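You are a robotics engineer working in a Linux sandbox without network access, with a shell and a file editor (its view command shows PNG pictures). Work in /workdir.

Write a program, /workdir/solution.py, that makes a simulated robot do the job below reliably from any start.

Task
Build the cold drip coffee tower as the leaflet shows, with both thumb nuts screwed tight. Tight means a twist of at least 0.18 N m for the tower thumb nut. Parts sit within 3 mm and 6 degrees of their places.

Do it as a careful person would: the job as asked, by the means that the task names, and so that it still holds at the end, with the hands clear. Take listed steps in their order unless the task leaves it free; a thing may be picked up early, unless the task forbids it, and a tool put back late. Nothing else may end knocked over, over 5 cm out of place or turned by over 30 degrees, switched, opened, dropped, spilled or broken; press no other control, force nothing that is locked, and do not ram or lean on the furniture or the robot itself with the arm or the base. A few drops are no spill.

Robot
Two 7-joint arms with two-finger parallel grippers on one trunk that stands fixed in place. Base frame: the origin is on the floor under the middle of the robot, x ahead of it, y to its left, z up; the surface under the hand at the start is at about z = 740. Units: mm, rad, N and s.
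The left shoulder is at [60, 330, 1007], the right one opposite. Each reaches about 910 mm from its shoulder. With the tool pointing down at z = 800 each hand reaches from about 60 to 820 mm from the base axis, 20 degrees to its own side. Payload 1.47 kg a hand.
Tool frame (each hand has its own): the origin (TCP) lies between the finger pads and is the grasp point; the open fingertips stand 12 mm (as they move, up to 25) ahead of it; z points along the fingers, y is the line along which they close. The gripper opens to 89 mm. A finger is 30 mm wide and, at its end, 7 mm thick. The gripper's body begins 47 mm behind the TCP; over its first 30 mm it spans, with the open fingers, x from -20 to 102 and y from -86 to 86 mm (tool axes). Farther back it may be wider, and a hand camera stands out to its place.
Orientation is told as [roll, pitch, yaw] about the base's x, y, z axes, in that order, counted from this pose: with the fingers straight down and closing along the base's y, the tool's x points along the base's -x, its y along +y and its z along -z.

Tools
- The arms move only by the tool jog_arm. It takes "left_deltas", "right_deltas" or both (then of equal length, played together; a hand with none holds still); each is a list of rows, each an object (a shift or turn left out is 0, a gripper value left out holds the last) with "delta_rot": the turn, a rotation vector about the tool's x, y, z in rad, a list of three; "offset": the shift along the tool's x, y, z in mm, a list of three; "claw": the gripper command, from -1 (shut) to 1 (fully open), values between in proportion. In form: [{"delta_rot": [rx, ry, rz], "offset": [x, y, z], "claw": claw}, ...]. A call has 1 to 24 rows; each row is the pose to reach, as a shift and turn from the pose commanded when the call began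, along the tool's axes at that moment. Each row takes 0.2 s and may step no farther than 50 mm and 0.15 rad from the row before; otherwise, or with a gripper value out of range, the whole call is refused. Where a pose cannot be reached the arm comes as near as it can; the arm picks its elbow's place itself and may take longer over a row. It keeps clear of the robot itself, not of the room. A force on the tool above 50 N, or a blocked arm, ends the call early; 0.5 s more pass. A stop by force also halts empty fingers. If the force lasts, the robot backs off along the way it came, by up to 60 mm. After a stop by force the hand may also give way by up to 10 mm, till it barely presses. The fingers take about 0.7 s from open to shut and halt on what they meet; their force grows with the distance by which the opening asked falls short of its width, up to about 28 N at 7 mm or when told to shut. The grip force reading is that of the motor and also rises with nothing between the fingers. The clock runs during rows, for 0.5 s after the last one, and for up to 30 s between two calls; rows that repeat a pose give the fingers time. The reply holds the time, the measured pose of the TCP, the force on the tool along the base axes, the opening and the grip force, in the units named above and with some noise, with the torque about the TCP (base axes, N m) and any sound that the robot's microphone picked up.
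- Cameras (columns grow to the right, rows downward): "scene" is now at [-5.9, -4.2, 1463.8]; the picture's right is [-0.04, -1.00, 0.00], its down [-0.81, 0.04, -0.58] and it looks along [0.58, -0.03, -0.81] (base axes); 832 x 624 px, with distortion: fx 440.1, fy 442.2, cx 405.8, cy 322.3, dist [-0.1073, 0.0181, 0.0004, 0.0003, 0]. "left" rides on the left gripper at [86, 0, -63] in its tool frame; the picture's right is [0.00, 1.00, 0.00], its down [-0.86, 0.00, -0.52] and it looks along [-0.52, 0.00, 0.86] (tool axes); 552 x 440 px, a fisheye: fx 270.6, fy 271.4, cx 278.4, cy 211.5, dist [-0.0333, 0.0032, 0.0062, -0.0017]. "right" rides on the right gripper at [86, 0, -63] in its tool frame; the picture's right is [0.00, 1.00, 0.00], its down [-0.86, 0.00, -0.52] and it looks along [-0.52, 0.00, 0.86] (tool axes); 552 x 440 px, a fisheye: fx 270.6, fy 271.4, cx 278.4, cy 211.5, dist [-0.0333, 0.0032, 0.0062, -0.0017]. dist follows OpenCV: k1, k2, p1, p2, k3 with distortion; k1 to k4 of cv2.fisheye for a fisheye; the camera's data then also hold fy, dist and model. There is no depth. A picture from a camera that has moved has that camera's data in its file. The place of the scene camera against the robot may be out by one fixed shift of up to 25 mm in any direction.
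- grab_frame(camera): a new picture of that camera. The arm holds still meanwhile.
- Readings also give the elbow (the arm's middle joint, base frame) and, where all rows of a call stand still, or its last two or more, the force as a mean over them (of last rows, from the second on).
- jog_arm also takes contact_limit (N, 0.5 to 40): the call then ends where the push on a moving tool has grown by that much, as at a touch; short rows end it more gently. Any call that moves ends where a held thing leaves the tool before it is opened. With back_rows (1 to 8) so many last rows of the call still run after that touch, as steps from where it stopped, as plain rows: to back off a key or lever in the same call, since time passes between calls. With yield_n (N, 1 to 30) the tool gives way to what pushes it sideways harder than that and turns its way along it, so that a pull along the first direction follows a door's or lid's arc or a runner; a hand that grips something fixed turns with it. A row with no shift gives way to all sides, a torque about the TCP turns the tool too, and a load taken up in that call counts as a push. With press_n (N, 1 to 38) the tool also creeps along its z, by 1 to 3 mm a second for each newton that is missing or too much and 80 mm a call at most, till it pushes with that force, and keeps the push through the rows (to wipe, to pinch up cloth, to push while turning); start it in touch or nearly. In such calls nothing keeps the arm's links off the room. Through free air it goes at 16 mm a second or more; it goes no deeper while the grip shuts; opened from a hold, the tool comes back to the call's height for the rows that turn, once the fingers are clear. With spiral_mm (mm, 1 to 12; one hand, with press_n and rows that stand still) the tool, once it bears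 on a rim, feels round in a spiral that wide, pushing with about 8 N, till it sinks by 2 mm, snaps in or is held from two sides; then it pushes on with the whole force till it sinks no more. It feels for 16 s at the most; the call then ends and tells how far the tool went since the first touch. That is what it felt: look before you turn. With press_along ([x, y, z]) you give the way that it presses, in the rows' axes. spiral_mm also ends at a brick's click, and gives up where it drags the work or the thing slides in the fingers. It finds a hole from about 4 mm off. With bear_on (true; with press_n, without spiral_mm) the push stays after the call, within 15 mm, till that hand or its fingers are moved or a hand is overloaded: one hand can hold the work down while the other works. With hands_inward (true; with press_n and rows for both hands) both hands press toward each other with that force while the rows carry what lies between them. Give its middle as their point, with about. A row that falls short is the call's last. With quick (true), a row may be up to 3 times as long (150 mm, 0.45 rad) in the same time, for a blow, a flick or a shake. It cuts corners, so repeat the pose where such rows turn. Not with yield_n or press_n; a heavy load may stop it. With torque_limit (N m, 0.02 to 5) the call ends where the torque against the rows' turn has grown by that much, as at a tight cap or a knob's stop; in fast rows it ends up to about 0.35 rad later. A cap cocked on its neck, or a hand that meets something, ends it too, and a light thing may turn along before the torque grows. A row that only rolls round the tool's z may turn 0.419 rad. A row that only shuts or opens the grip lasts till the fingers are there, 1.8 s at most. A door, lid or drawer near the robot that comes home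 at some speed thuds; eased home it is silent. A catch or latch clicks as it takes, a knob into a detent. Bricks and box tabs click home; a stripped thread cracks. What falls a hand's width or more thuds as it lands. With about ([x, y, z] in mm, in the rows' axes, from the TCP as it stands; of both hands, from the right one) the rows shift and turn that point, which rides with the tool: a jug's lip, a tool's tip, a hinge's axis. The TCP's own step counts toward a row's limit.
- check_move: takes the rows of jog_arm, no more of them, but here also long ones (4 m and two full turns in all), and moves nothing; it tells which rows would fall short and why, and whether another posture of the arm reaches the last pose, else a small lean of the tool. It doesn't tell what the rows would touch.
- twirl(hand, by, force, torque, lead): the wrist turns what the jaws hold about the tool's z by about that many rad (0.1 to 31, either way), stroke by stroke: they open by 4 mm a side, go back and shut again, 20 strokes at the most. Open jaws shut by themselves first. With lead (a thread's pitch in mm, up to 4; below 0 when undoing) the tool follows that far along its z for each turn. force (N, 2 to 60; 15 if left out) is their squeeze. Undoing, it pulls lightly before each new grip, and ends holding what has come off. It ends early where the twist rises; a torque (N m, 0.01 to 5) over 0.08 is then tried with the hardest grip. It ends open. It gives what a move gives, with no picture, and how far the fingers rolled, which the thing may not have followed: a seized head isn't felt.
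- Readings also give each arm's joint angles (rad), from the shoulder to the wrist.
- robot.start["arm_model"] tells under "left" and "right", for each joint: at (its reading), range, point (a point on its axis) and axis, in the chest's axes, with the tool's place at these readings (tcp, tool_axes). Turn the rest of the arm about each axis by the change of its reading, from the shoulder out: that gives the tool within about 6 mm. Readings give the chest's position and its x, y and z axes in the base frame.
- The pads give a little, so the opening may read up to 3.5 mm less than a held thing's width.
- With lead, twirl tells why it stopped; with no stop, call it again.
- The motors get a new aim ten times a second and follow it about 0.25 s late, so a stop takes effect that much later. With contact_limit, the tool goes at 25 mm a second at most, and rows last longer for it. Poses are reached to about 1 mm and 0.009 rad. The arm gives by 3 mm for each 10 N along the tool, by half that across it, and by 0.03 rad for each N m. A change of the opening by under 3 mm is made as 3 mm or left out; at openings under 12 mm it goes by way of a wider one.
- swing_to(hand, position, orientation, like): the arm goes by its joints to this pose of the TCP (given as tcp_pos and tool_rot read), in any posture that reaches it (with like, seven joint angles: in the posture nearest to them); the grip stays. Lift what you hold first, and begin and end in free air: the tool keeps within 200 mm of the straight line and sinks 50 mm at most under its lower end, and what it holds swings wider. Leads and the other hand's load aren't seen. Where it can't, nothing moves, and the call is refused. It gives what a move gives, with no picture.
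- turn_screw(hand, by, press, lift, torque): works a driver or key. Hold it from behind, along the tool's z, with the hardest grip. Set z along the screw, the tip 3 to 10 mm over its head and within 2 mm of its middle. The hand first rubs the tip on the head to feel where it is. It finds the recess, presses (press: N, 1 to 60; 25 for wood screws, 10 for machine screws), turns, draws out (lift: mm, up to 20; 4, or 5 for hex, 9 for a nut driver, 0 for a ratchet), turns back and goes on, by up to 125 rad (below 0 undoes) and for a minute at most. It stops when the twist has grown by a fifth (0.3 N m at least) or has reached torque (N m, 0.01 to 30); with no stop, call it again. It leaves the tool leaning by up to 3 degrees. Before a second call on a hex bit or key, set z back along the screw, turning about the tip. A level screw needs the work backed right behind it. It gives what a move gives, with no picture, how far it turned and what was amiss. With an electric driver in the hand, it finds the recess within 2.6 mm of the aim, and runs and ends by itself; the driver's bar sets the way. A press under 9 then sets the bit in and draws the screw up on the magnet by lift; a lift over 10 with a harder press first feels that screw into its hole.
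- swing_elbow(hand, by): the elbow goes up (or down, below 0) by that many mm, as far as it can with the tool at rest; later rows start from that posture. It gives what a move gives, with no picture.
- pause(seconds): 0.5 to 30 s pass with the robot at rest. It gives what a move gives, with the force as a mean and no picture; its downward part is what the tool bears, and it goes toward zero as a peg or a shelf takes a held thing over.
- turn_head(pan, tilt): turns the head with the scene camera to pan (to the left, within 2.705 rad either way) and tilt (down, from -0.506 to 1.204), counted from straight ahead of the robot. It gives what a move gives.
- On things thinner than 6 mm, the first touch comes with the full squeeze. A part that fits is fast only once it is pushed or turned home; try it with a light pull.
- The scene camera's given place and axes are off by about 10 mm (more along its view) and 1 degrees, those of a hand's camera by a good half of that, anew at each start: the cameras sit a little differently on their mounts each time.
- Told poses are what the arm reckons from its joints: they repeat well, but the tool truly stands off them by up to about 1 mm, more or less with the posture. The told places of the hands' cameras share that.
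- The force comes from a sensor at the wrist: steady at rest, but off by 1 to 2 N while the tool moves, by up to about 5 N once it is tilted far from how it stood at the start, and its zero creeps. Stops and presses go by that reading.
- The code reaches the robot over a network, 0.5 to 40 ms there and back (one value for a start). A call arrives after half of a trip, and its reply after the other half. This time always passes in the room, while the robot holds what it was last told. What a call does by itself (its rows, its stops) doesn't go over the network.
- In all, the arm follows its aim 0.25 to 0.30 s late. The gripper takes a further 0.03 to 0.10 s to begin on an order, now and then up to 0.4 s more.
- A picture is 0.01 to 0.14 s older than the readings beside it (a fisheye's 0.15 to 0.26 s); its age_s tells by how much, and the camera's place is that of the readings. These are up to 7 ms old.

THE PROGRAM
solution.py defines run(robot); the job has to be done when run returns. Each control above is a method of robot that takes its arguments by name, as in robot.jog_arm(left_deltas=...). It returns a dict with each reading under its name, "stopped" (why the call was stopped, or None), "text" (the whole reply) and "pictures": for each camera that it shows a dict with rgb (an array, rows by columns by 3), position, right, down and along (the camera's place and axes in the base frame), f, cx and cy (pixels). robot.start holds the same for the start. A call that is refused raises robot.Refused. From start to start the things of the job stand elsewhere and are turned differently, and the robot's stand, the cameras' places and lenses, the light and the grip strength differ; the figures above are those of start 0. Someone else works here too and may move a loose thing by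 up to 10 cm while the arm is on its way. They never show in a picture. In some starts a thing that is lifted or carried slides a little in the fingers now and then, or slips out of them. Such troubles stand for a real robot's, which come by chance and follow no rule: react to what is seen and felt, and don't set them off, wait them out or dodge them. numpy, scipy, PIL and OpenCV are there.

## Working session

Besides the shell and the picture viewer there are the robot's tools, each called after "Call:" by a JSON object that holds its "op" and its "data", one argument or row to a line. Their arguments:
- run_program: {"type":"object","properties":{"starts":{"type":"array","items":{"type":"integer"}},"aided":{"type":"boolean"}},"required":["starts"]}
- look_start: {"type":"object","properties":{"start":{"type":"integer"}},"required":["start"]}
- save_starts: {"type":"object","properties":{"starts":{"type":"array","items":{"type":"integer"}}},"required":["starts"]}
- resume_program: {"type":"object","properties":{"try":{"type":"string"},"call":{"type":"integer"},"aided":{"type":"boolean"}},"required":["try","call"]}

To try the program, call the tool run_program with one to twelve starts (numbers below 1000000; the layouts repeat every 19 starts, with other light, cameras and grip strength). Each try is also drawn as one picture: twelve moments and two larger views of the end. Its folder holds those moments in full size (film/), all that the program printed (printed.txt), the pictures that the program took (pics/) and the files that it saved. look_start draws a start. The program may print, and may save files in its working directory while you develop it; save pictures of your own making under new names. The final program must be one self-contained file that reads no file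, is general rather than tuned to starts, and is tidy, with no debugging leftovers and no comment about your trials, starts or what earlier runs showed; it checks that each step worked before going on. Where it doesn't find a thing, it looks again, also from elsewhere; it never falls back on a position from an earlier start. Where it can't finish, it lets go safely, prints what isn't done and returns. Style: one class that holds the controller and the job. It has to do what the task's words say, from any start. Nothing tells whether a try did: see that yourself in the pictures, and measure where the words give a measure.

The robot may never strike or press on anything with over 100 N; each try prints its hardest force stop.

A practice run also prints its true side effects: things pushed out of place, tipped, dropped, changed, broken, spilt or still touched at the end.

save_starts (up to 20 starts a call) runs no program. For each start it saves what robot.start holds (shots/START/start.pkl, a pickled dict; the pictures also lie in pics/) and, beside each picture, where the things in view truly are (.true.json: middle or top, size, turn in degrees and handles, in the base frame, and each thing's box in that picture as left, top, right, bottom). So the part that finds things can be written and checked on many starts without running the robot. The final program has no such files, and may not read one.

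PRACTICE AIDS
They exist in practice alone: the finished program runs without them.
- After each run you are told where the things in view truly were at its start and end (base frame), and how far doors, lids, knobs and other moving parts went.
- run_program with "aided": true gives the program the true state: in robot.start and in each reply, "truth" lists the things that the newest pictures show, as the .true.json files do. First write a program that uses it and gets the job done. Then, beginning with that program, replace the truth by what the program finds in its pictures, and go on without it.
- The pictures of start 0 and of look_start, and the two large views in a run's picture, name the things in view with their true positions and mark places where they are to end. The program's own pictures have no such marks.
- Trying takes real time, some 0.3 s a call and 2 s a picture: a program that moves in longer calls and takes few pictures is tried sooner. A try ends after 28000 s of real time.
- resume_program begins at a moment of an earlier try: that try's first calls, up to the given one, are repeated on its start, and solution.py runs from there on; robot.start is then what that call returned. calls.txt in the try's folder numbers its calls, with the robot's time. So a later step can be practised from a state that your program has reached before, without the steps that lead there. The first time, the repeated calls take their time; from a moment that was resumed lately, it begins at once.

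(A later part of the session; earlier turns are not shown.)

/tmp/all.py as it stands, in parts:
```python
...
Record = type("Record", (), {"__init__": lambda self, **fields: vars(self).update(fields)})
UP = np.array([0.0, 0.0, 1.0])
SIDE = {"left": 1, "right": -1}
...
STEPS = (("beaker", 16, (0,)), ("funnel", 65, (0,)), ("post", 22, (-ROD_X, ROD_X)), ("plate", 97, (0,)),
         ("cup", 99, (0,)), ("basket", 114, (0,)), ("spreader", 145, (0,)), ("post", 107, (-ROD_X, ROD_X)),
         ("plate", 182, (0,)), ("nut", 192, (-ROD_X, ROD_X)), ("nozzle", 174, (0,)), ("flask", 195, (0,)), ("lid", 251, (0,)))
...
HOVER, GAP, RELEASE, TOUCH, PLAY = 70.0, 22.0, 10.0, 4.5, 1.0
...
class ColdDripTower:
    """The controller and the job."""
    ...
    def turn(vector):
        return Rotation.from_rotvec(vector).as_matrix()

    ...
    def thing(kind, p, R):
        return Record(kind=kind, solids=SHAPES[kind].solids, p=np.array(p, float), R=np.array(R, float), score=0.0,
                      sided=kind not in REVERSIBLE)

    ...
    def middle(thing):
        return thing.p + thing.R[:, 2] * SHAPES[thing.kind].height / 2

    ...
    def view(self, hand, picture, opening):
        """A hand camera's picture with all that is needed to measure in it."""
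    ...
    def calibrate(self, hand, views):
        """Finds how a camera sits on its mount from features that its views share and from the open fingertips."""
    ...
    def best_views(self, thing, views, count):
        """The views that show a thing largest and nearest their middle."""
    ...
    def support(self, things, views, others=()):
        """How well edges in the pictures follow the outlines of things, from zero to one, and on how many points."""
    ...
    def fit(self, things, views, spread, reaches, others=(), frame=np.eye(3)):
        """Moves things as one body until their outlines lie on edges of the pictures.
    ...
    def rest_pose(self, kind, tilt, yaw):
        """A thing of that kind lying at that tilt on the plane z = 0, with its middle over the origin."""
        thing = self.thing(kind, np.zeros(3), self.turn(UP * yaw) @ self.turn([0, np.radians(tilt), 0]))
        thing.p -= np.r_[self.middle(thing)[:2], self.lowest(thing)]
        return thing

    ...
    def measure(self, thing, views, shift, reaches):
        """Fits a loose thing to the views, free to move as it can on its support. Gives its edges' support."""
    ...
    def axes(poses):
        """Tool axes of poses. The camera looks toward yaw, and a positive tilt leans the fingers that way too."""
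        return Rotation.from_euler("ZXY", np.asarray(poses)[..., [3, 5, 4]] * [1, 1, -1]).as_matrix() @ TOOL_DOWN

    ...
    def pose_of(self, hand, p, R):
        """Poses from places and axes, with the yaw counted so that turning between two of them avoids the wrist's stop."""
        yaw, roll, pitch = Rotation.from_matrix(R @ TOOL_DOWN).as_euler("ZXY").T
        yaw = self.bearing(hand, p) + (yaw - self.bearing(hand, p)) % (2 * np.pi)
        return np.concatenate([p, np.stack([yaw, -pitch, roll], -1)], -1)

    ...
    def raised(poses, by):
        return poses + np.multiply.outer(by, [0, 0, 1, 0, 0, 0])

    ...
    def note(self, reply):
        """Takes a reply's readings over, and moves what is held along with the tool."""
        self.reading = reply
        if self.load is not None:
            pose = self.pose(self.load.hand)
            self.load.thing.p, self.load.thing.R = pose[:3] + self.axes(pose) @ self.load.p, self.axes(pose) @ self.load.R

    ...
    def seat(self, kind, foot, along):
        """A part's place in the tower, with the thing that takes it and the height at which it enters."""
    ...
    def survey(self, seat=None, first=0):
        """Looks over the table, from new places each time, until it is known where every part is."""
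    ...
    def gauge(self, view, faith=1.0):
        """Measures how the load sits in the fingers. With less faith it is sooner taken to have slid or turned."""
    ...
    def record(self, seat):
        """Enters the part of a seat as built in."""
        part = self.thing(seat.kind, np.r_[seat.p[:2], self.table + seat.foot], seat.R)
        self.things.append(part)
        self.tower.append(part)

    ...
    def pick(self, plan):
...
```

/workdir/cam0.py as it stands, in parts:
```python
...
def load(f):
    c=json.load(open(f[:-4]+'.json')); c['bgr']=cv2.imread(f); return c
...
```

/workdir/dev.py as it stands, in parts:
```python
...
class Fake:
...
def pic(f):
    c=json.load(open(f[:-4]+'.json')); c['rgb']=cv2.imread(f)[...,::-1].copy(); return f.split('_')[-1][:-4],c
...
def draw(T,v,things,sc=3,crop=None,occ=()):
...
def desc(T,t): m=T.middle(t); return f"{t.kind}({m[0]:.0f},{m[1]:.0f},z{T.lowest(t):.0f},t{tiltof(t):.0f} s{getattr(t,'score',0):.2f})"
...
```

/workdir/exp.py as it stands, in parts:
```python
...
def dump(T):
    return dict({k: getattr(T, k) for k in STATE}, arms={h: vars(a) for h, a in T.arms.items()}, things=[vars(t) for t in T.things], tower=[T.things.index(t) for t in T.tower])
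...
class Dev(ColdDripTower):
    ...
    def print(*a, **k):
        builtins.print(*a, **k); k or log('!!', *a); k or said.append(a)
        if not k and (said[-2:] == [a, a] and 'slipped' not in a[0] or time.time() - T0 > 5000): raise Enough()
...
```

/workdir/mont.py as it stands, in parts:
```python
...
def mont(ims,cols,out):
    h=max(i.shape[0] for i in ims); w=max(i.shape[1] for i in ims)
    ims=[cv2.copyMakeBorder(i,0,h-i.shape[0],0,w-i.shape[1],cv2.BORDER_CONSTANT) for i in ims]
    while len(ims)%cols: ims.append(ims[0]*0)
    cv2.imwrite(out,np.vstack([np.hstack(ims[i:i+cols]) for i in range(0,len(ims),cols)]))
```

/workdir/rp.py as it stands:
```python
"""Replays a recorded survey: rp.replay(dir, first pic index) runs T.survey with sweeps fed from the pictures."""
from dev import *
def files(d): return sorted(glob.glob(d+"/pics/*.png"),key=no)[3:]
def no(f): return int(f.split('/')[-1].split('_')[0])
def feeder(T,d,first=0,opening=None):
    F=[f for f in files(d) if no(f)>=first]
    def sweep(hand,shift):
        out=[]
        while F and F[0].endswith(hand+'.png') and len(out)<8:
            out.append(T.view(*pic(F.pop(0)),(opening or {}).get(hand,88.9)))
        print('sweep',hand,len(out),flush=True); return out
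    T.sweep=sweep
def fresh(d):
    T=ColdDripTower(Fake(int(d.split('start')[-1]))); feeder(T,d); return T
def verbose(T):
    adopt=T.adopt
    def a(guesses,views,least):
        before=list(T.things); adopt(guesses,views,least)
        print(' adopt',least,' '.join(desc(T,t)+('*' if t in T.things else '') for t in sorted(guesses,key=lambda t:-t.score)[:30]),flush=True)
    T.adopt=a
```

View /workdir/pics/m.png

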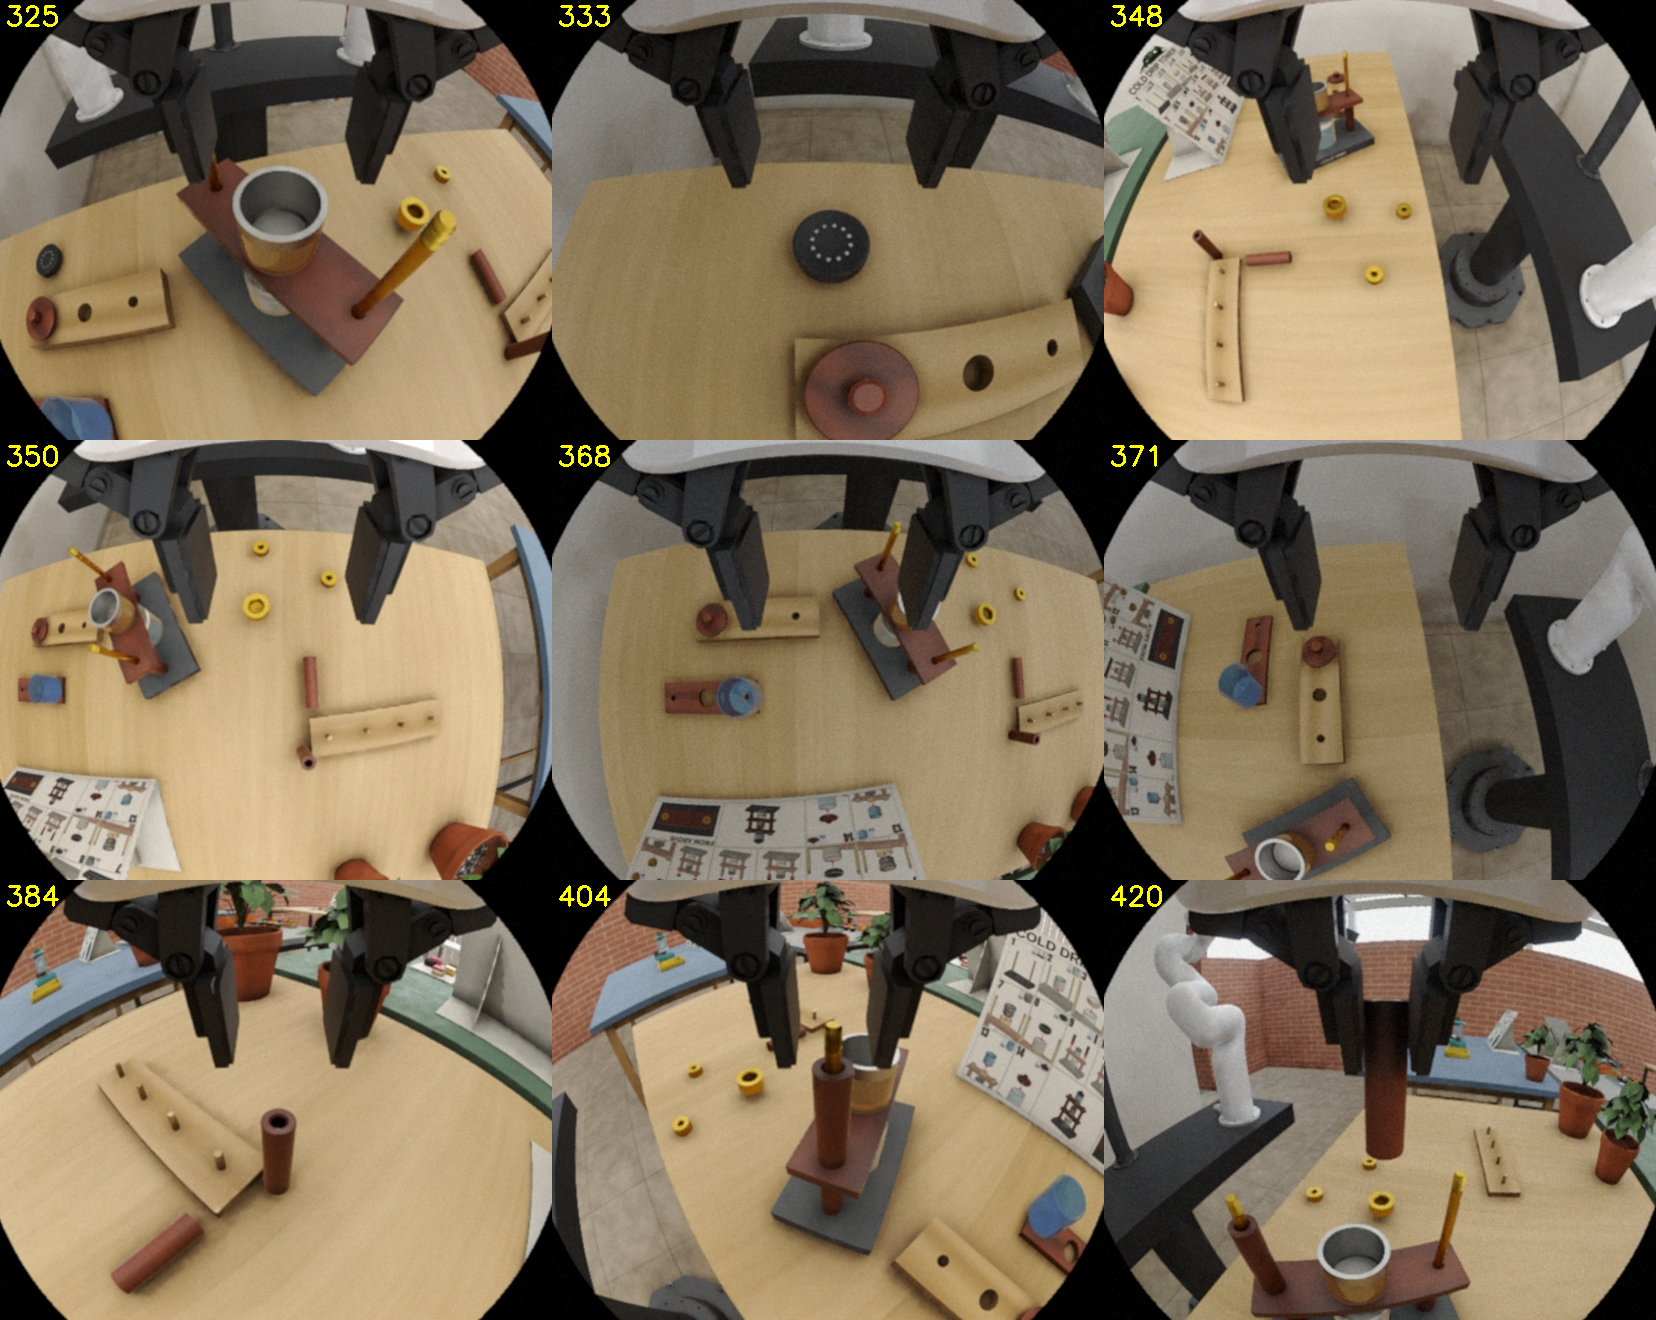

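```bash
cd /workdir && sed -n 296,308p runs/026_start100/calls.txt; for f in runs/02[345]_*/log.txt; do grep -B3 "slipped out" $f | grep -v "^--" | cut -c1-110 | sed "s/^/${f:5:12} /"; done | head -120
```

```text
296 587.3 s jog_arm
297 589.7 s jog_arm
298 591.3 s jog_arm
299 593.9 s jog_arm
300 594.8 s swing_to
301 596.2 s jog_arm
302 596.2 s grab_frame
303 598.4 s jog_arm
304 598.4 s grab_frame
305 601.8 s jog_arm
306 601.9 s grab_frame
307 605.3 s jog_arm
308 605.3 s grab_framesed: -e expression #1, char 18: unknown option to 's'
sed: -e expression #1, char 18: unknown option to 's'
sed: -e expression #1, char 18: unknown option to 's'
sed: -e expression #1, char 18: unknown option to 's'
sed: -e expression #1, char 18: unknown option to 's'
sed: -e expression #1, char 18: unknown option to 's'
sed: -e expression #1, char 18: unknown option to 's'
sed: -e expression #1, char 18: unknown option to 's'
sed: -e expression #1, char 18: unknown option to 's'
sed: -e expression #1, char 18: unknown option to 's'
sed: -e expression #1, char 18: unknown option to 's'
sed: -e expression #1, char 18: unknown option to 's'
sed: -e expression #1, char 18: unknown option to 's'
sed: -e expression #1, char 18: unknown option to 's'
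sed: -e expression #1, char 18: unknown option to 's'
sed: -e expression #1, char 18: unknown option to 's'
sed: -e expression #1, char 18: unknown option to 's'
sed: -e expression #1, char 18: unknown option to 's'
sed: -e expression #1, char 18: unknown option to 's'
sed: -e expression #1, char 18: unknown option to 's'
sed: -e expression #1, char 18: unknown option to 's'
sed: -e expression #1, char 18: unknown option to 's'
sed: -e expression #1, char 18: unknown option to 's'
sed: -e expression #1, char 18: unknown option to 's'
sed: -e expression #1, char 18: unknown option to 's'
sed: -e expression #1, char 18: unknown option to 's'
sed: -e expression #1, char 18: unknown option to 's'
sed: -e expression #1, char 18: unknown option to 's'
sed: -e expression #1, char 18: unknown option to 's'
sed: -e expression #1, char 18: unknown option to 's'
sed: -e expression #1, char 18: unknown option to 's'
sed: -e expression #1, char 18: unknown option to 's'
sed: -e expression #1, char 18: unknown option to 's'
sed: -e expression #1, char 18: unknown option to 's'
sed: -e expression #1, char 18: unknown option to 's'
sed: -e expression #1, char 18: unknown option to 's'
```

```bash
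cd /workdir && sed -n 290,296p runs/026_start100/calls.txt; for f in runs/019_*/log.txt runs/020_*/log.txt runs/02[345]_*/log.txt; do grep -B3 "slipped out" $f | grep -v "^--" | sed 's/ q\[.*//; s/ F\[[^]]*\]//' | cut -c1-170 | sed "s|^|${f:5:11} |"; done | head -130
```

```text
290 577.7 s jog_arm
291 578.9 s jog_arm
292 578.9 s grab_frame
293 580.0 s jog_arm
294 584.1 s jog_arm
295 585.5 s jog_arm
296 587.3 s jog_arm
019_start1/    #156 jog_arm r t331 [564.1, 139.7, 765.3] [0.002, 0.002, -1.593] w51.9  
019_start1/    #157 jog_arm r t333 [564.0, 139.9, 835.6] [0.002, 0.002, -1.592] w51.9  
019_start1/    #158 jog_arm r t335 [552.5, -28.6, 923.2] [0.002, -0.002, -1.584] w0.0  stopped in row 7 (right hand): the held thing left the tool;
019_start1/ !! Setback: the plate slipped out of the fingers
019_start1/    #203 jog_arm r t415 [678.3, -492.9, 765.1] [-0.002, 0.0, -1.874] w69.9 6.0 
019_start1/    #204 jog_arm r t416 [678.4, -492.9, 765.6] [-0.009, 0.0, -1.874] w51.9  
019_start1/    #205 jog_arm r t418 [677.5, -492.8, 835.1] [-0.007, 0.0, -1.874] w6.7  stopped in row 6 (right hand): the held thing left the tool;
019_start1/ !! Setback: the plate slipped out of the fingers
020_start15    #314 jog_arm l t602 [413.6, 31.7, 792.4] [-0.002, -0.002, 2.557] w65.5 6.0 
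020_start15    #315 jog_arm l t603 [413.7, 31.7, 792.5] [-0.002, -0.002, 2.557] w47.5  
020_start15    #316 jog_arm l t605 [412.9, 31.2, 862.6] [-0.002, -0.002, 2.555] w22.1  stopped in row 6 (left hand): the held thing left the tool; 
020_start15 !! Setback: the basket slipped out of the fingers
020_start2/    #86 jog_arm r t173 [463.2, 82.6, 770.8] [-0.005, 0.005, -2.354] w53.1  
020_start2/    #87 jog_arm r t175 [462.3, 83.0, 841.3] [-0.005, 0.005, -2.354] w53.1  
020_start2/    #88 jog_arm r t179 [568.0, -151.1, 940.4] [0.002, 0.0, -2.304] w0.0  stopped in row 15 (right hand): the held thing left the tool
020_start2/ !! Setback: the funnel slipped out of the fingers
020_start9/    #191 jog_arm r t385 [598.0, -491.4, 793.2] [0.0, 0.0, 2.951] w48.0  
020_start9/    #192 jog_arm r t386 [597.6, -491.5, 863.3] [0.0, 0.0, 2.951] w48.0  
020_start9/    #193 jog_arm r t387 [597.7, -491.2, 904.9] [0.0, 0.002, 2.951] w0.0  stopped in row 3 (right hand): the held thing left the tool;
020_start9/ !! Setback: the basket slipped out of the fingers
023_start35    #418 jog_arm r t961 [400.1, 199.7, 768.1] [-0.002, 0.003, -2.159] w43.7 6.0 
023_start35    #419 jog_arm r t963 [399.9, 199.6, 768.4] [0.002, -0.003, -2.159] w25.2  
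023_start35    #420 jog_arm r t964 [399.4, 199.3, 825.2] [0.002, -0.002, -2.157] w0.0  stopped in row 5 (right hand): the held thing left the tool;
023_start35 !! Setback: the nut slipped out of the fingers
023_start36    #181 jog_arm r t360 [591.6, 81.0, 765.6] [0.005, -0.002, -1.391] w70.0 6.0 
023_start36    #182 jog_arm r t361 [591.6, 80.9, 765.6] [0.005, -0.002, -1.398] w52.0  
023_start36    #183 jog_arm r t362 [592.4, 81.8, 822.5] [0.004, 0.003, -1.396] w0.0  stopped in row 5 (right hand): the held thing left the tool;
023_start36 !! Setback: the plate slipped out of the fingers
023_start36    #388 jog_arm r t755 [630.3, -338.5, 835.0] [-0.005, -0.005, -1.281] w52.0  
023_start36    #389 jog_arm r t759 [504.1, -167.6, 835.0] [0.002, 0.0, -1.622] w52.0  
023_start36    #390 jog_arm r t761 [518.4, -133.1, 978.3] [0.002, 0.0, -1.664] w11.2  stopped in row 10 (right hand): the held thing left the tool
023_start36 !! Setback: the plate slipped out of the fingers
023_start36    #462 jog_arm r t904 [450.5, 207.1, 767.4] [0.002, 0.0, -2.16] w24.8  
023_start36    #463 jog_arm r t906 [450.5, 207.3, 837.7] [-0.005, -0.003, -2.161] w24.8  
023_start36    #464 jog_arm r t909 [451.0, 206.1, 940.1] [-0.005, -0.005, -2.161] w0.0  stopped in row 4 (right hand): the held thing left the tool;
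023_start36 !! Setback: the nut slipped out of the fingers
024_start21    #447 jog_arm r t1030 [441.9, 119.8, 767.7] [-0.002, -0.002, -2.36] w24.9  
024_start21    #448 jog_arm r t1032 [441.5, 119.7, 837.5] [0.0, 0.0, -2.358] w24.9  
024_start21    #449 jog_arm r t1034 [577.9, -72.8, 837.8] [0.0, 0.005, -2.312] w0.0  stopped in row 9 (right hand): the held thing left the tool;
024_start21 !! Setback: the nut slipped out of the fingers
024_start23    #140 jog_arm r t297 [599.0, -266.7, 765.0] [-0.002, 0.003, -1.723] w69.9 6.0 
024_start23    #141 jog_arm r t298 [599.7, -267.2, 765.1] [-0.004, 0.003, -1.724] w51.9  
024_start23    #142 jog_arm r t300 [598.9, -267.2, 835.4] [0.003, 0.003, -1.722] w5.2  stopped in row 6 (right hand): the held thing left the tool;
024_start23 !! Setback: the plate slipped out of the fingers
024_start26    #284 jog_arm l t562 [569.5, 407.4, 821.1] [-0.005, 0.005, 1.965] w19.0  
024_start26    #285 jog_arm l t564 [570.1, 407.4, 891.1] [-0.004, 0.005, 1.965] w19.0  
024_start26    #286 jog_arm l t565 [530.4, 290.3, 890.7] [-0.002, -0.002, 1.984] w0.0  stopped in row 5 (left hand): the held thing left the tool; 
024_start26 !! Setback: the post slipped out of the fingers
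024_start29    #196 jog_arm r t405 [467.6, 190.3, 764.8] [0.002, -0.003, -1.921] w69.8 6.0 
024_start29    #197 jog_arm r t407 [467.5, 190.3, 765.0] [0.0, -0.003, -1.92] w52.1  
024_start29    #198 jog_arm r t409 [467.8, 189.9, 835.3] [0.002, 0.0, -1.92] w3.7  stopped in row 6 (right hand): the held thing left the tool;
024_start29 !! Setback: the plate slipped out of the fingers
024_start29    #243 jog_arm r t508 [470.7, 189.7, 764.8] [-0.006, 0.0, -2.018] w70.1 6.0 
024_start29    #244 jog_arm r t510 [470.5, 189.7, 765.1] [-0.006, 0.0, -2.018] w52.1  
024_start29    #245 jog_arm r t511 [470.2, 189.6, 835.4] [-0.005, 0.003, -2.018] w31.3  stopped in row 6 (right hand): the held thing left the tool;
024_start29 !! Setback: the plate slipped out of the fingers
024_start44    #88 jog_arm r t194 [719.8, -131.8, 797.7] [0.005, 0.002, -2.475] w72.0 6.0 
024_start44    #89 jog_arm r t195 [719.9, -131.8, 797.9] [0.007, 0.003, -2.468] w53.5  
024_start44    #90 jog_arm r t197 [720.0, -131.8, 867.6] [0.007, 0.007, -2.468] w0.0  stopped in row 6 (right hand): the held thing left the tool;
024_start44 !! Setback: the beaker slipped out of the fingers
024_start47    #85 jog_arm r t183 [474.1, 18.9, 814.2] [0.0, -0.609, 2.946] w38.0 6.0 
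024_start47    #86 jog_arm r t185 [474.1, 18.9, 814.2] [0.0, -0.618, 2.946] w19.2  
024_start47    #87 jog_arm r t186 [474.0, 18.8, 884.7] [-0.003, -0.616, 2.946] w0.0  stopped in row 6 (right hand): the held thing left the tool;
024_start47 !! Setback: the post slipped out of the fingers
025_start41    #200 jog_arm l t421 [395.0, 370.9, 770.7] [0.005, -0.007, 2.552] w52.8  
025_start41    #201 jog_arm l t422 [395.3, 370.8, 840.9] [0.002, -0.004, 2.552] w52.8  
025_start41    #202 jog_arm l t424 [394.5, 371.1, 954.4] [0.0, -0.005, 2.553] w0.0  stopped in row 5 (left hand): the held thing left the tool; 
025_start41 !! Setback: the funnel slipped out of the fingers
025_start41    #438 jog_arm r t909 [386.5, -388.8, 793.0] [0.003, 0.002, -2.356] w47.2  
025_start41    #439 jog_arm r t910 [386.1, -388.4, 862.2] [0.003, 0.002, -2.356] w47.2  
025_start41    #440 jog_arm r t913 [488.3, -134.3, 862.4] [-0.002, -0.003, -2.375] w0.0  stopped in row 10 (right hand): the held thing left the tool
025_start41 !! Setback: the basket slipped out of the fingers
025_start42    #312 jog_arm r t666 [550.2, 284.5, 770.2] [-0.003, 0.963, -3.133] w37.7 6.0 
025_start42    #313 jog_arm r t668 [550.2, 284.4, 770.0] [-0.003, 0.963, -3.133] w20.0  
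025_start42    #314 jog_arm r t669 [550.8, 283.6, 839.6] [-0.002, 0.962, -3.135] w0.0  stopped in row 6 (right hand): the held thing left the tool;
025_start42 !! Setback: the post slipped out of the fingers
025_start42    #437 jog_arm l t1059 [439.0, 337.1, 767.6] [-0.001, 0.002, 3.139] w43.9 6.0 
025_start42    #438 jog_arm l t1061 [439.0, 337.1, 767.7] [-0.001, 0.002, 3.139] w24.7  
025_start42    #439 jog_arm l t1062 [439.3, 336.8, 824.6] [-0.001, 0.003, 3.139] w0.0  stopped in row 5 (left hand): the held thing left the tool; 
025_start42 !! Setback: the nut slipped out of the fingers
025_start43    #251 jog_arm l t514 [522.3, 474.0, 764.6] [-0.003, 0.003, -1.756] w70.0 6.0 
025_start43    #252 jog_arm l t516 [522.2, 473.9, 764.6] [-0.002, 0.003, -1.756] w52.0  
025_start43    #253 jog_arm l t517 [522.8, 473.6, 821.8] [0.002, 0.005, -1.756] w3.1  stopped in row 5 (left hand): the held thing left the tool; 
025_start43 !! Setback: the plate slipped out of the fingers
025_start46    #188 jog_arm l t389 [361.4, -234.8, 792.6] [0.002, 0.003, 2.157] w47.3  
025_start46    #189 jog_arm l t391 [361.6, -235.2, 863.0] [0.002, 0.003, 2.157] w47.3  
025_start46    #190 jog_arm l t395 [592.5, 43.7, 976.2] [0.0, 0.003, 2.141] w0.0  stopped in row 19 (left hand): the held thing left the tool;
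025_start46 !! Setback: the basket slipped out of the fingers
025_start49    #169 jog_arm l t344 [472.2, -17.1, 785.6] [0.0, 0.0, 2.946] w47.6  
025_start49    #170 jog_arm l t346 [472.2, -17.5, 855.9] [0.0, 0.0, 2.946] w47.6  
025_start49    #171 jog_arm l t348 [475.6, 25.8, 907.8] [0.0, -0.002, 2.952] w6.5  stopped in row 5 (left hand): the held thing left the tool; 
025_start49 !! Setback: the cup slipped out of the fingers
```

```bash
cd /workdir && export OMP_NUM_THREADS=1 && cat > r2.py <<'EOF'
from rp import *
d='runs/026_start110'
T=fresh(d); V=[]
sw=T.sweep
def sweep(h,s):
    o=sw(h,s); V.extend(o); return o
T.sweep=sweep
T.survey()
pickle.dump(dict(mount=T.mount,features=T.features,things=[vars(t) for t in T.things],top=T.top,clutter=T.clutter),open('/tmp/s110.pkl','wb'))
ph=T.things.pop()
res=[]
for yaw in np.radians(np.arange(66,100,4)):
  for dx in range(-6,7,3):
    t=T.rest_pose('post',90,yaw); t.p+=[611+dx,272,750]
    s0=T.support([t],T.best_views(t,V,7),T.things)[0]; t.score=T.measure(t,V,2.0,(3,2,1.5)); res.append((t.score,s0,np.degrees(yaw),dx,t))
res.sort(key=lambda r:-r[0])
for r in res[:6]: print(r[:4],desc(T,r[4]),np.degrees(np.arctan2(r[4].R[1,2],r[4].R[0,2])))
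t=res[0][4]
ims=[draw(T,v,[t],4,400) for v in T.best_views(t,V,4)]+[draw(T,v,[ph],4,400) for v in T.best_views(ph,V,4)]
mont(ims,4,'pics/m.png')
EOF
time python r2.py
```

```text
sweep left 8
sweep right 8
sweep left 8
sweep right 8
(np.float64(0.33396198348181194), np.float64(0.28435143489530584), np.float64(78.0), 0) post(610,273,z750,t90 s0.33) 78.2575233800193
(np.float64(0.33050938831071647), np.float64(0.21531216438055584), np.float64(78.0), -3) post(610,272,z750,t90 s0.33) 78.67237822204407
(np.float64(0.3299815353982573), np.float64(0.2545834067512013), np.float64(82.0), 0) post(610,272,z750,t90 s0.33) 79.03840822369054
(np.float64(0.3102810155156499), np.float64(0.1884511943792505), np.float64(82.0), 3) post(616,272,z749,t92 s0.31) 80.69716658785984
(np.float64(0.302877435662419), np.float64(0.2528166539138078), np.float64(82.0), 6) post(616,272,z749,t91 s0.30) 80.3291507357907
(np.float64(0.30239075309313207), np.float64(0.22755238804253322), np.float64(78.0), 3) post(616,271,z749,t92 s0.30) 79.48029442303607
real	1m6.606s
user	1m6.374s
sys	0m0.566s
```

View /workdir/pics/m.png

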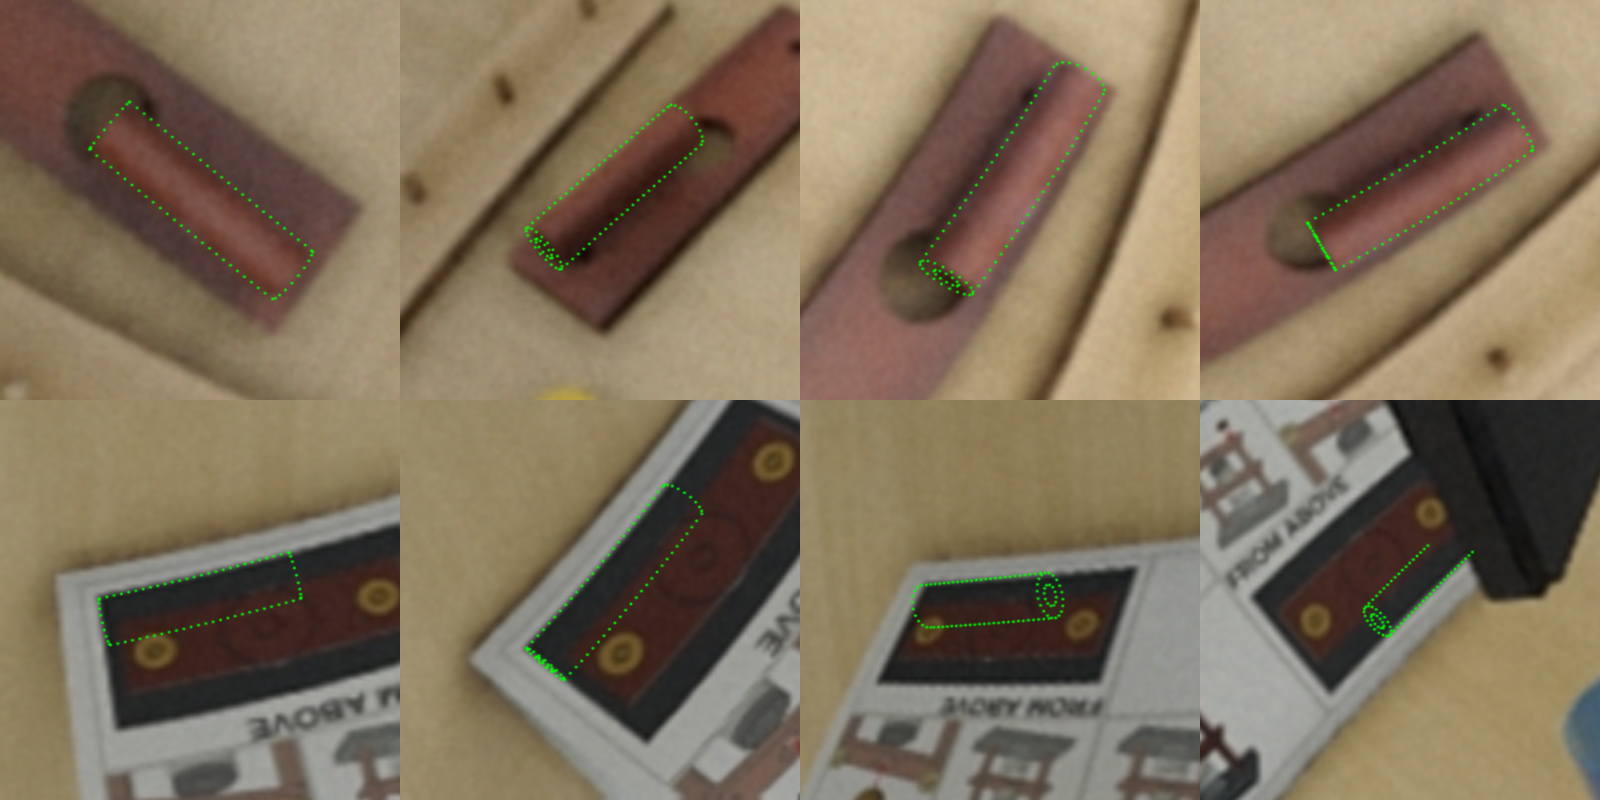

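```bash
cd /workdir && export OMP_NUM_THREADS=1 && cat >> rp.py <<'EOF'
def calibrated(d):
    f='/tmp/cal_'+d.split('/')[-1]+'.pkl'; T=ColdDripTower(Fake(int(d.split('start')[-1])))
    if not os.path.exists(f):
        F=[x for x in files(d) if not x.endswith('scene.png')][:16]
        for h in SIDE: T.calibrate(h,[T.view(*pic(x),88.9) for x in F if x.endswith(h+'.png')])
        pickle.dump((T.mount,T.features),open(f,'wb'))
    T.mount,T.features=pickle.load(open(f,'rb')); return T
def one(T,d,n,opening=88.9): return T.view(*pic([f for f in files(d) if no(f)==n][0]),opening)
def tower(T,x,y,yaw,n):
    base=T.thing('base',[x,y,740],T.turn(UP*np.radians(yaw))); T.things=[base]; T.tower=[base]
    for kind,foot,along in [(k,f,a) for k,f,P in STEPS for a in P][:n]: T.record(T.seat(kind,foot,along))
def at(T,v):
    T.pose=lambda h:T.pose_of(h,v.fingers.p,v.fingers.R); return T.pose(v.hand)
EOF
cat > r3.py <<'EOF'
from rp import *
d='runs/026_start109'; T=calibrated(d); tower(T,451,74,85,14); print([t.kind for t in T.tower][-2:])
ims=[]
for n in (603,609,611,650,652):
    v=one(T,d,n,54 if n>603 else 72); print(n,at(T,v))
v=one(T,d,603,72)
best=[]
for yaw in np.arange(0,6.28,0.1):
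    t=T.rest_pose('flask',90,yaw); t.p+=[496,-204,740]; t.score=T.measure(t,[v],4.0,(8,5,3,2)); best.append(t)
t=max(best,key=lambda t:t.score); print(desc(T,t),t.R[:,2]); ims.append(draw(T,v,[t],2,600))
pose=at(T,v); pick=T.raised(pose,-HOVER); p,R=(t.p-pick[:3])@T.axes(pick),T.axes(pick).T@t.R; print('grasp',p,R[:,2])
T.things.append(t); T.load=Record(hand='left',thing=t,p=p,R=R,width=54)
sup=T.support
def s(th,V,o=()):
    r=sup(th,V,o); print('   ',desc(T,th[0]),np.round(r[0],2),r[1]); return r
T.support=s
for n,faith in ((609,1),(611,1),(650,0),(652,0)):
    v=one(T,d,n,54); at(T,v); T.note({}); print(n,'before',desc(T,t))
    T.gauge(v,faith); print(n,desc(T,t),T.load.p,T.load.R[:,2]); ims.append(draw(T,v,[t,T.tower[-1]],2,600))
mont(ims,3,'pics/m.png')
EOF
time python r3.py
```

```text
['nut', 'nozzle']
603 [ 472.94 -203.32  854.37    3.16   -0.79   -0.  ]
609 [ 469.67   78.14 1042.83    3.26    0.78    0.  ]
611 [ 469.56   77.6  1015.06    3.25    0.45   -0.  ]
650 [ 470.64   75.97 1030.13    3.26    0.44   -0.  ]
652 [ 469.96   77.51 1014.95    3.26    0.45   -0.  ]
flask(495,-205,z739,t89 s0.41) [-1.   -0.03  0.01]
grasp [24.45  1.12 50.27] [-0.7   0.01 -0.72]
609 before flask(452,74,z990,t1 s0.41)
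    flask(452,75,z990,t1 s0.00) 0.17 61
    flask(449,74,z989,t13 s0.45) 0.21 115Traceback (most recent call last):
  File "/workdir/r3.py", line 19, in <module>
    T.gauge(v,faith); print(n,desc(T,t),T.load.p,T.load.R[:,2]); ims.append(draw(T,v,[t,T.tower[-1]],2,600))
    ~~~~~~~^^^^^^^^^
  File "/tmp/all.py", line 1478, in gauge
    raise Trouble(f"the {part.kind} does not sit in the fingers as it should")
dev.Trouble: the flask does not sit in the fingers as it should

real	0m3.777s
user	0m3.730s
sys	0m0.321s
```

View /workdir/pics/m.png

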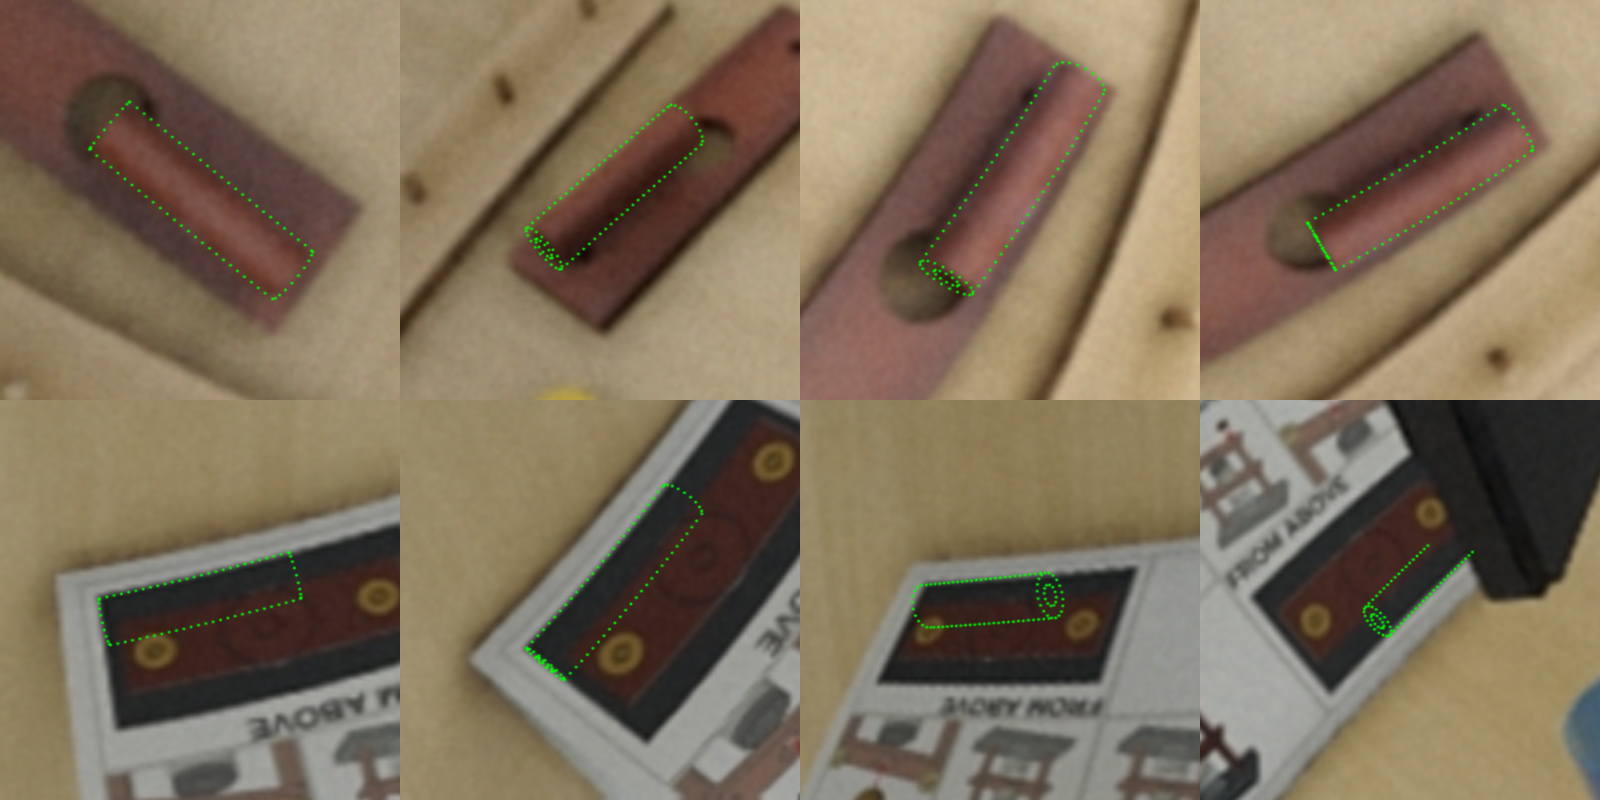

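```bash
cd /workdir && export OMP_NUM_THREADS=1 && cat > r3.py <<'EOF'
from rp import *
d='runs/026_start109'; T=calibrated(d); tower(T,451,74,85,14); print(T.mount)
ims=[]
v=one(T,d,603,72)
best=[]
for yaw in np.arange(0,6.28,0.1):
    t=T.rest_pose('flask',90,yaw); t.p+=[496,-204,740]; t.score=T.measure(t,[v],4.0,(8,5,3,2)); best.append(t)
t=max(best,key=lambda t:t.score); print(desc(T,t),t.R[:,2]); ims.append(draw(T,v,[t],3,600))
pose=at(T,v); pick=T.raised(pose,-HOVER); p,R=(t.p-pick[:3])@T.axes(pick),T.axes(pick).T@t.R; print('grasp',p,R[:,2])
T.things.append(t); T.load=Record(hand='left',thing=t,p=p,R=R,width=54)
for n in (609,650):
    v=one(T,d,n,54); pose=at(T,v); T.note({}); ims.append(draw(T,v,[t],3,600))
    tool=T.axes(pose); res=[]
    for a in np.linspace(-0.5,0.5,21):
        best=None
        for dx in range(-12,13,4):
          for dz in range(-12,13,4):
            turn,grip=T.turn(tool[:,1]*a),pose[:3]+15*tool[:,2]
            tr=T.thing('flask',turn@(t.p-grip)+grip+tool@[dx,0,dz],turn@t.R)
            T.fit([tr],[v],[0.004,0.02,0.004,2,0.5,2],(5,3,2,1.5),T.tower,tool); tr.score,tr.n=T.support([tr],[v],T.tower)
            if best is None or tr.score>best.score: best=tr
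        res.append(best); print(n,round(a,2),desc(T,best),best.n,(T.middle(best)-T.middle(t))@tool)
    ims.append(draw(T,v,[max(res,key=lambda r:r.score)],3,600))
mont(ims,3,'pics/m.png')
EOF
time python r3.py
```

```text
{'left': array([ 0.  , -0.01,  0.  ,  0.77, -0.99, -3.75]), 'right': array([-0.01, -0.  , -0.  ,  2.71, -1.86,  0.25])}
flask(495,-205,z739,t89 s0.41) [-1.   -0.03  0.01]
grasp [24.45  1.12 50.27] [-0.7   0.01 -0.72]
609 -0.5 flask(449,74,z984,t29 s0.21) 108 [ 1.18 -0.21  5.24]
609 -0.45 flask(446,74,z986,t25 s0.25) 107 [-2.18  0.11  6.22]
609 -0.4 flask(440,73,z988,t21 s0.32) 111 [-8.52 -0.18  8.98]
609 -0.35 flask(445,74,z987,t19 s0.41) 111 [-3.98 -0.21  5.64]
609 -0.3 flask(445,74,z987,t19 s0.39) 111 [-4.07 -0.19  5.64]
609 -0.25 flask(450,75,z986,t18 s0.34) 112 [-0.31 -0.64  3.07]
609 -0.2 flask(454,75,z988,t12 s0.27) 113 [ 1.29 -0.43 -1.15]
609 -0.15 flask(452,75,z988,t9 s0.36) 72 [ 0.9  -0.68  0.83]
609 -0.1 flask(451,75,z987,t6 s0.36) 66 [ 0.48 -0.8   2.58]
609 -0.05 flask(451,75,z986,t2 s0.47) 62 [ 2.04 -0.57  3.3 ]
609 0.0 flask(451,75,z986,t1 s0.49) 62 [ 2.21 -0.57  3.57]
609 0.05 flask(449,75,z985,t2 s0.45) 65 [ 0.97 -0.78  5.15]
609 0.1 flask(449,75,z985,t4 s0.35) 65 [ 1.39 -0.59  5.37]
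609 0.15 flask(449,75,z983,t7 s0.25) 65 [ 1.92 -0.46  6.3 ]
609 0.2 flask(458,75,z980,t11 s0.22) 67 [10.38  0.16  1.84]
609 0.25 flask(454,75,z980,t14 s0.18) 69 [ 6.97 -0.16  4.83]
609 0.3 flask(455,75,z979,t17 s0.16) 94 [ 8.19 -0.09  4.62]
609 0.35 flask(446,74,z981,t20 s0.18) 102 [ 0.71 -0.29  9.89]
609 0.4 flask(446,74,z981,t22 s0.18) 102 [ 0.72 -0.23 10.02]
609 0.45 flask(446,74,z981,t25 s0.16) 102 [ 0.8  -0.17 10.15]
609 0.5 flask(445,74,z982,t28 s0.18) 103 [-0.7  -0.14 10.12]
650 -0.5 flask(461,74,z966,t9 s0.22) 108 [ 2.   -0.21  4.45]
650 -0.45 flask(462,74,z967,t6 s0.28) 108 [ 2.54 -0.3   3.57]
650 -0.4 flask(462,74,z969,t3 s0.34) 108 [ 2.4  -0.4   2.47]
650 -0.35 flask(456,73,z969,t1 s0.40) 109 [-3.54 -0.12  5.35]
650 -0.3 flask(455,73,z969,t1 s0.40) 111 [-4.18 -0.03  5.69]
650 -0.25 flask(461,74,z970,t2 s0.35) 110 [ 0.58 -0.46  2.31]
650 -0.2 flask(462,74,z972,t8 s0.30) 113 [ 0.5  -0.36 -0.5 ]
650 -0.15 flask(461,74,z970,t11 s0.36) 72 [ 0.45 -0.53  1.03]
650 -0.1 flask(459,74,z968,t15 s0.36) 63 [-0.67 -0.69  3.54]
650 -0.05 flask(459,74,z967,t17 s0.49) 63 [-0.42 -0.71  4.59]
650 0.0 flask(459,74,z966,t20 s0.51) 63 [ 0.2  -0.82  4.84]
650 0.05 flask(460,74,z966,t22 s0.49) 65 [ 0.79 -0.76  5.06]
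650 0.1 flask(460,74,z966,t24 s0.42) 65 [ 1.37 -0.77  5.57]
650 0.15 flask(461,74,z965,t27 s0.31) 65 [ 2.36 -0.67  6.06]
650 0.2 flask(471,74,z966,t30 s0.30) 67 [11.48  0.04  1.27]
650 0.25 flask(472,74,z966,t33 s0.28) 67 [12.1   0.03  1.45]
650 0.3 flask(472,75,z965,t36 s0.23) 105 [12.54 -0.06  1.81]
650 0.35 flask(472,75,z965,t39 s0.23) 91 [12.6  -0.26  2.05]
650 0.4 flask(458,73,z962,t42 s0.19) 102 [ 1.08 -0.4   9.77]
650 0.45 flask(458,73,z962,t44 s0.20) 102 [ 1.15 -0.29  9.75]
650 0.5 flask(456,73,z963,t48 s0.18) 102 [-1.38 -0.17  9.52]
real	0m18.757s
user	0m17.945s
sys	0m0.076s
```

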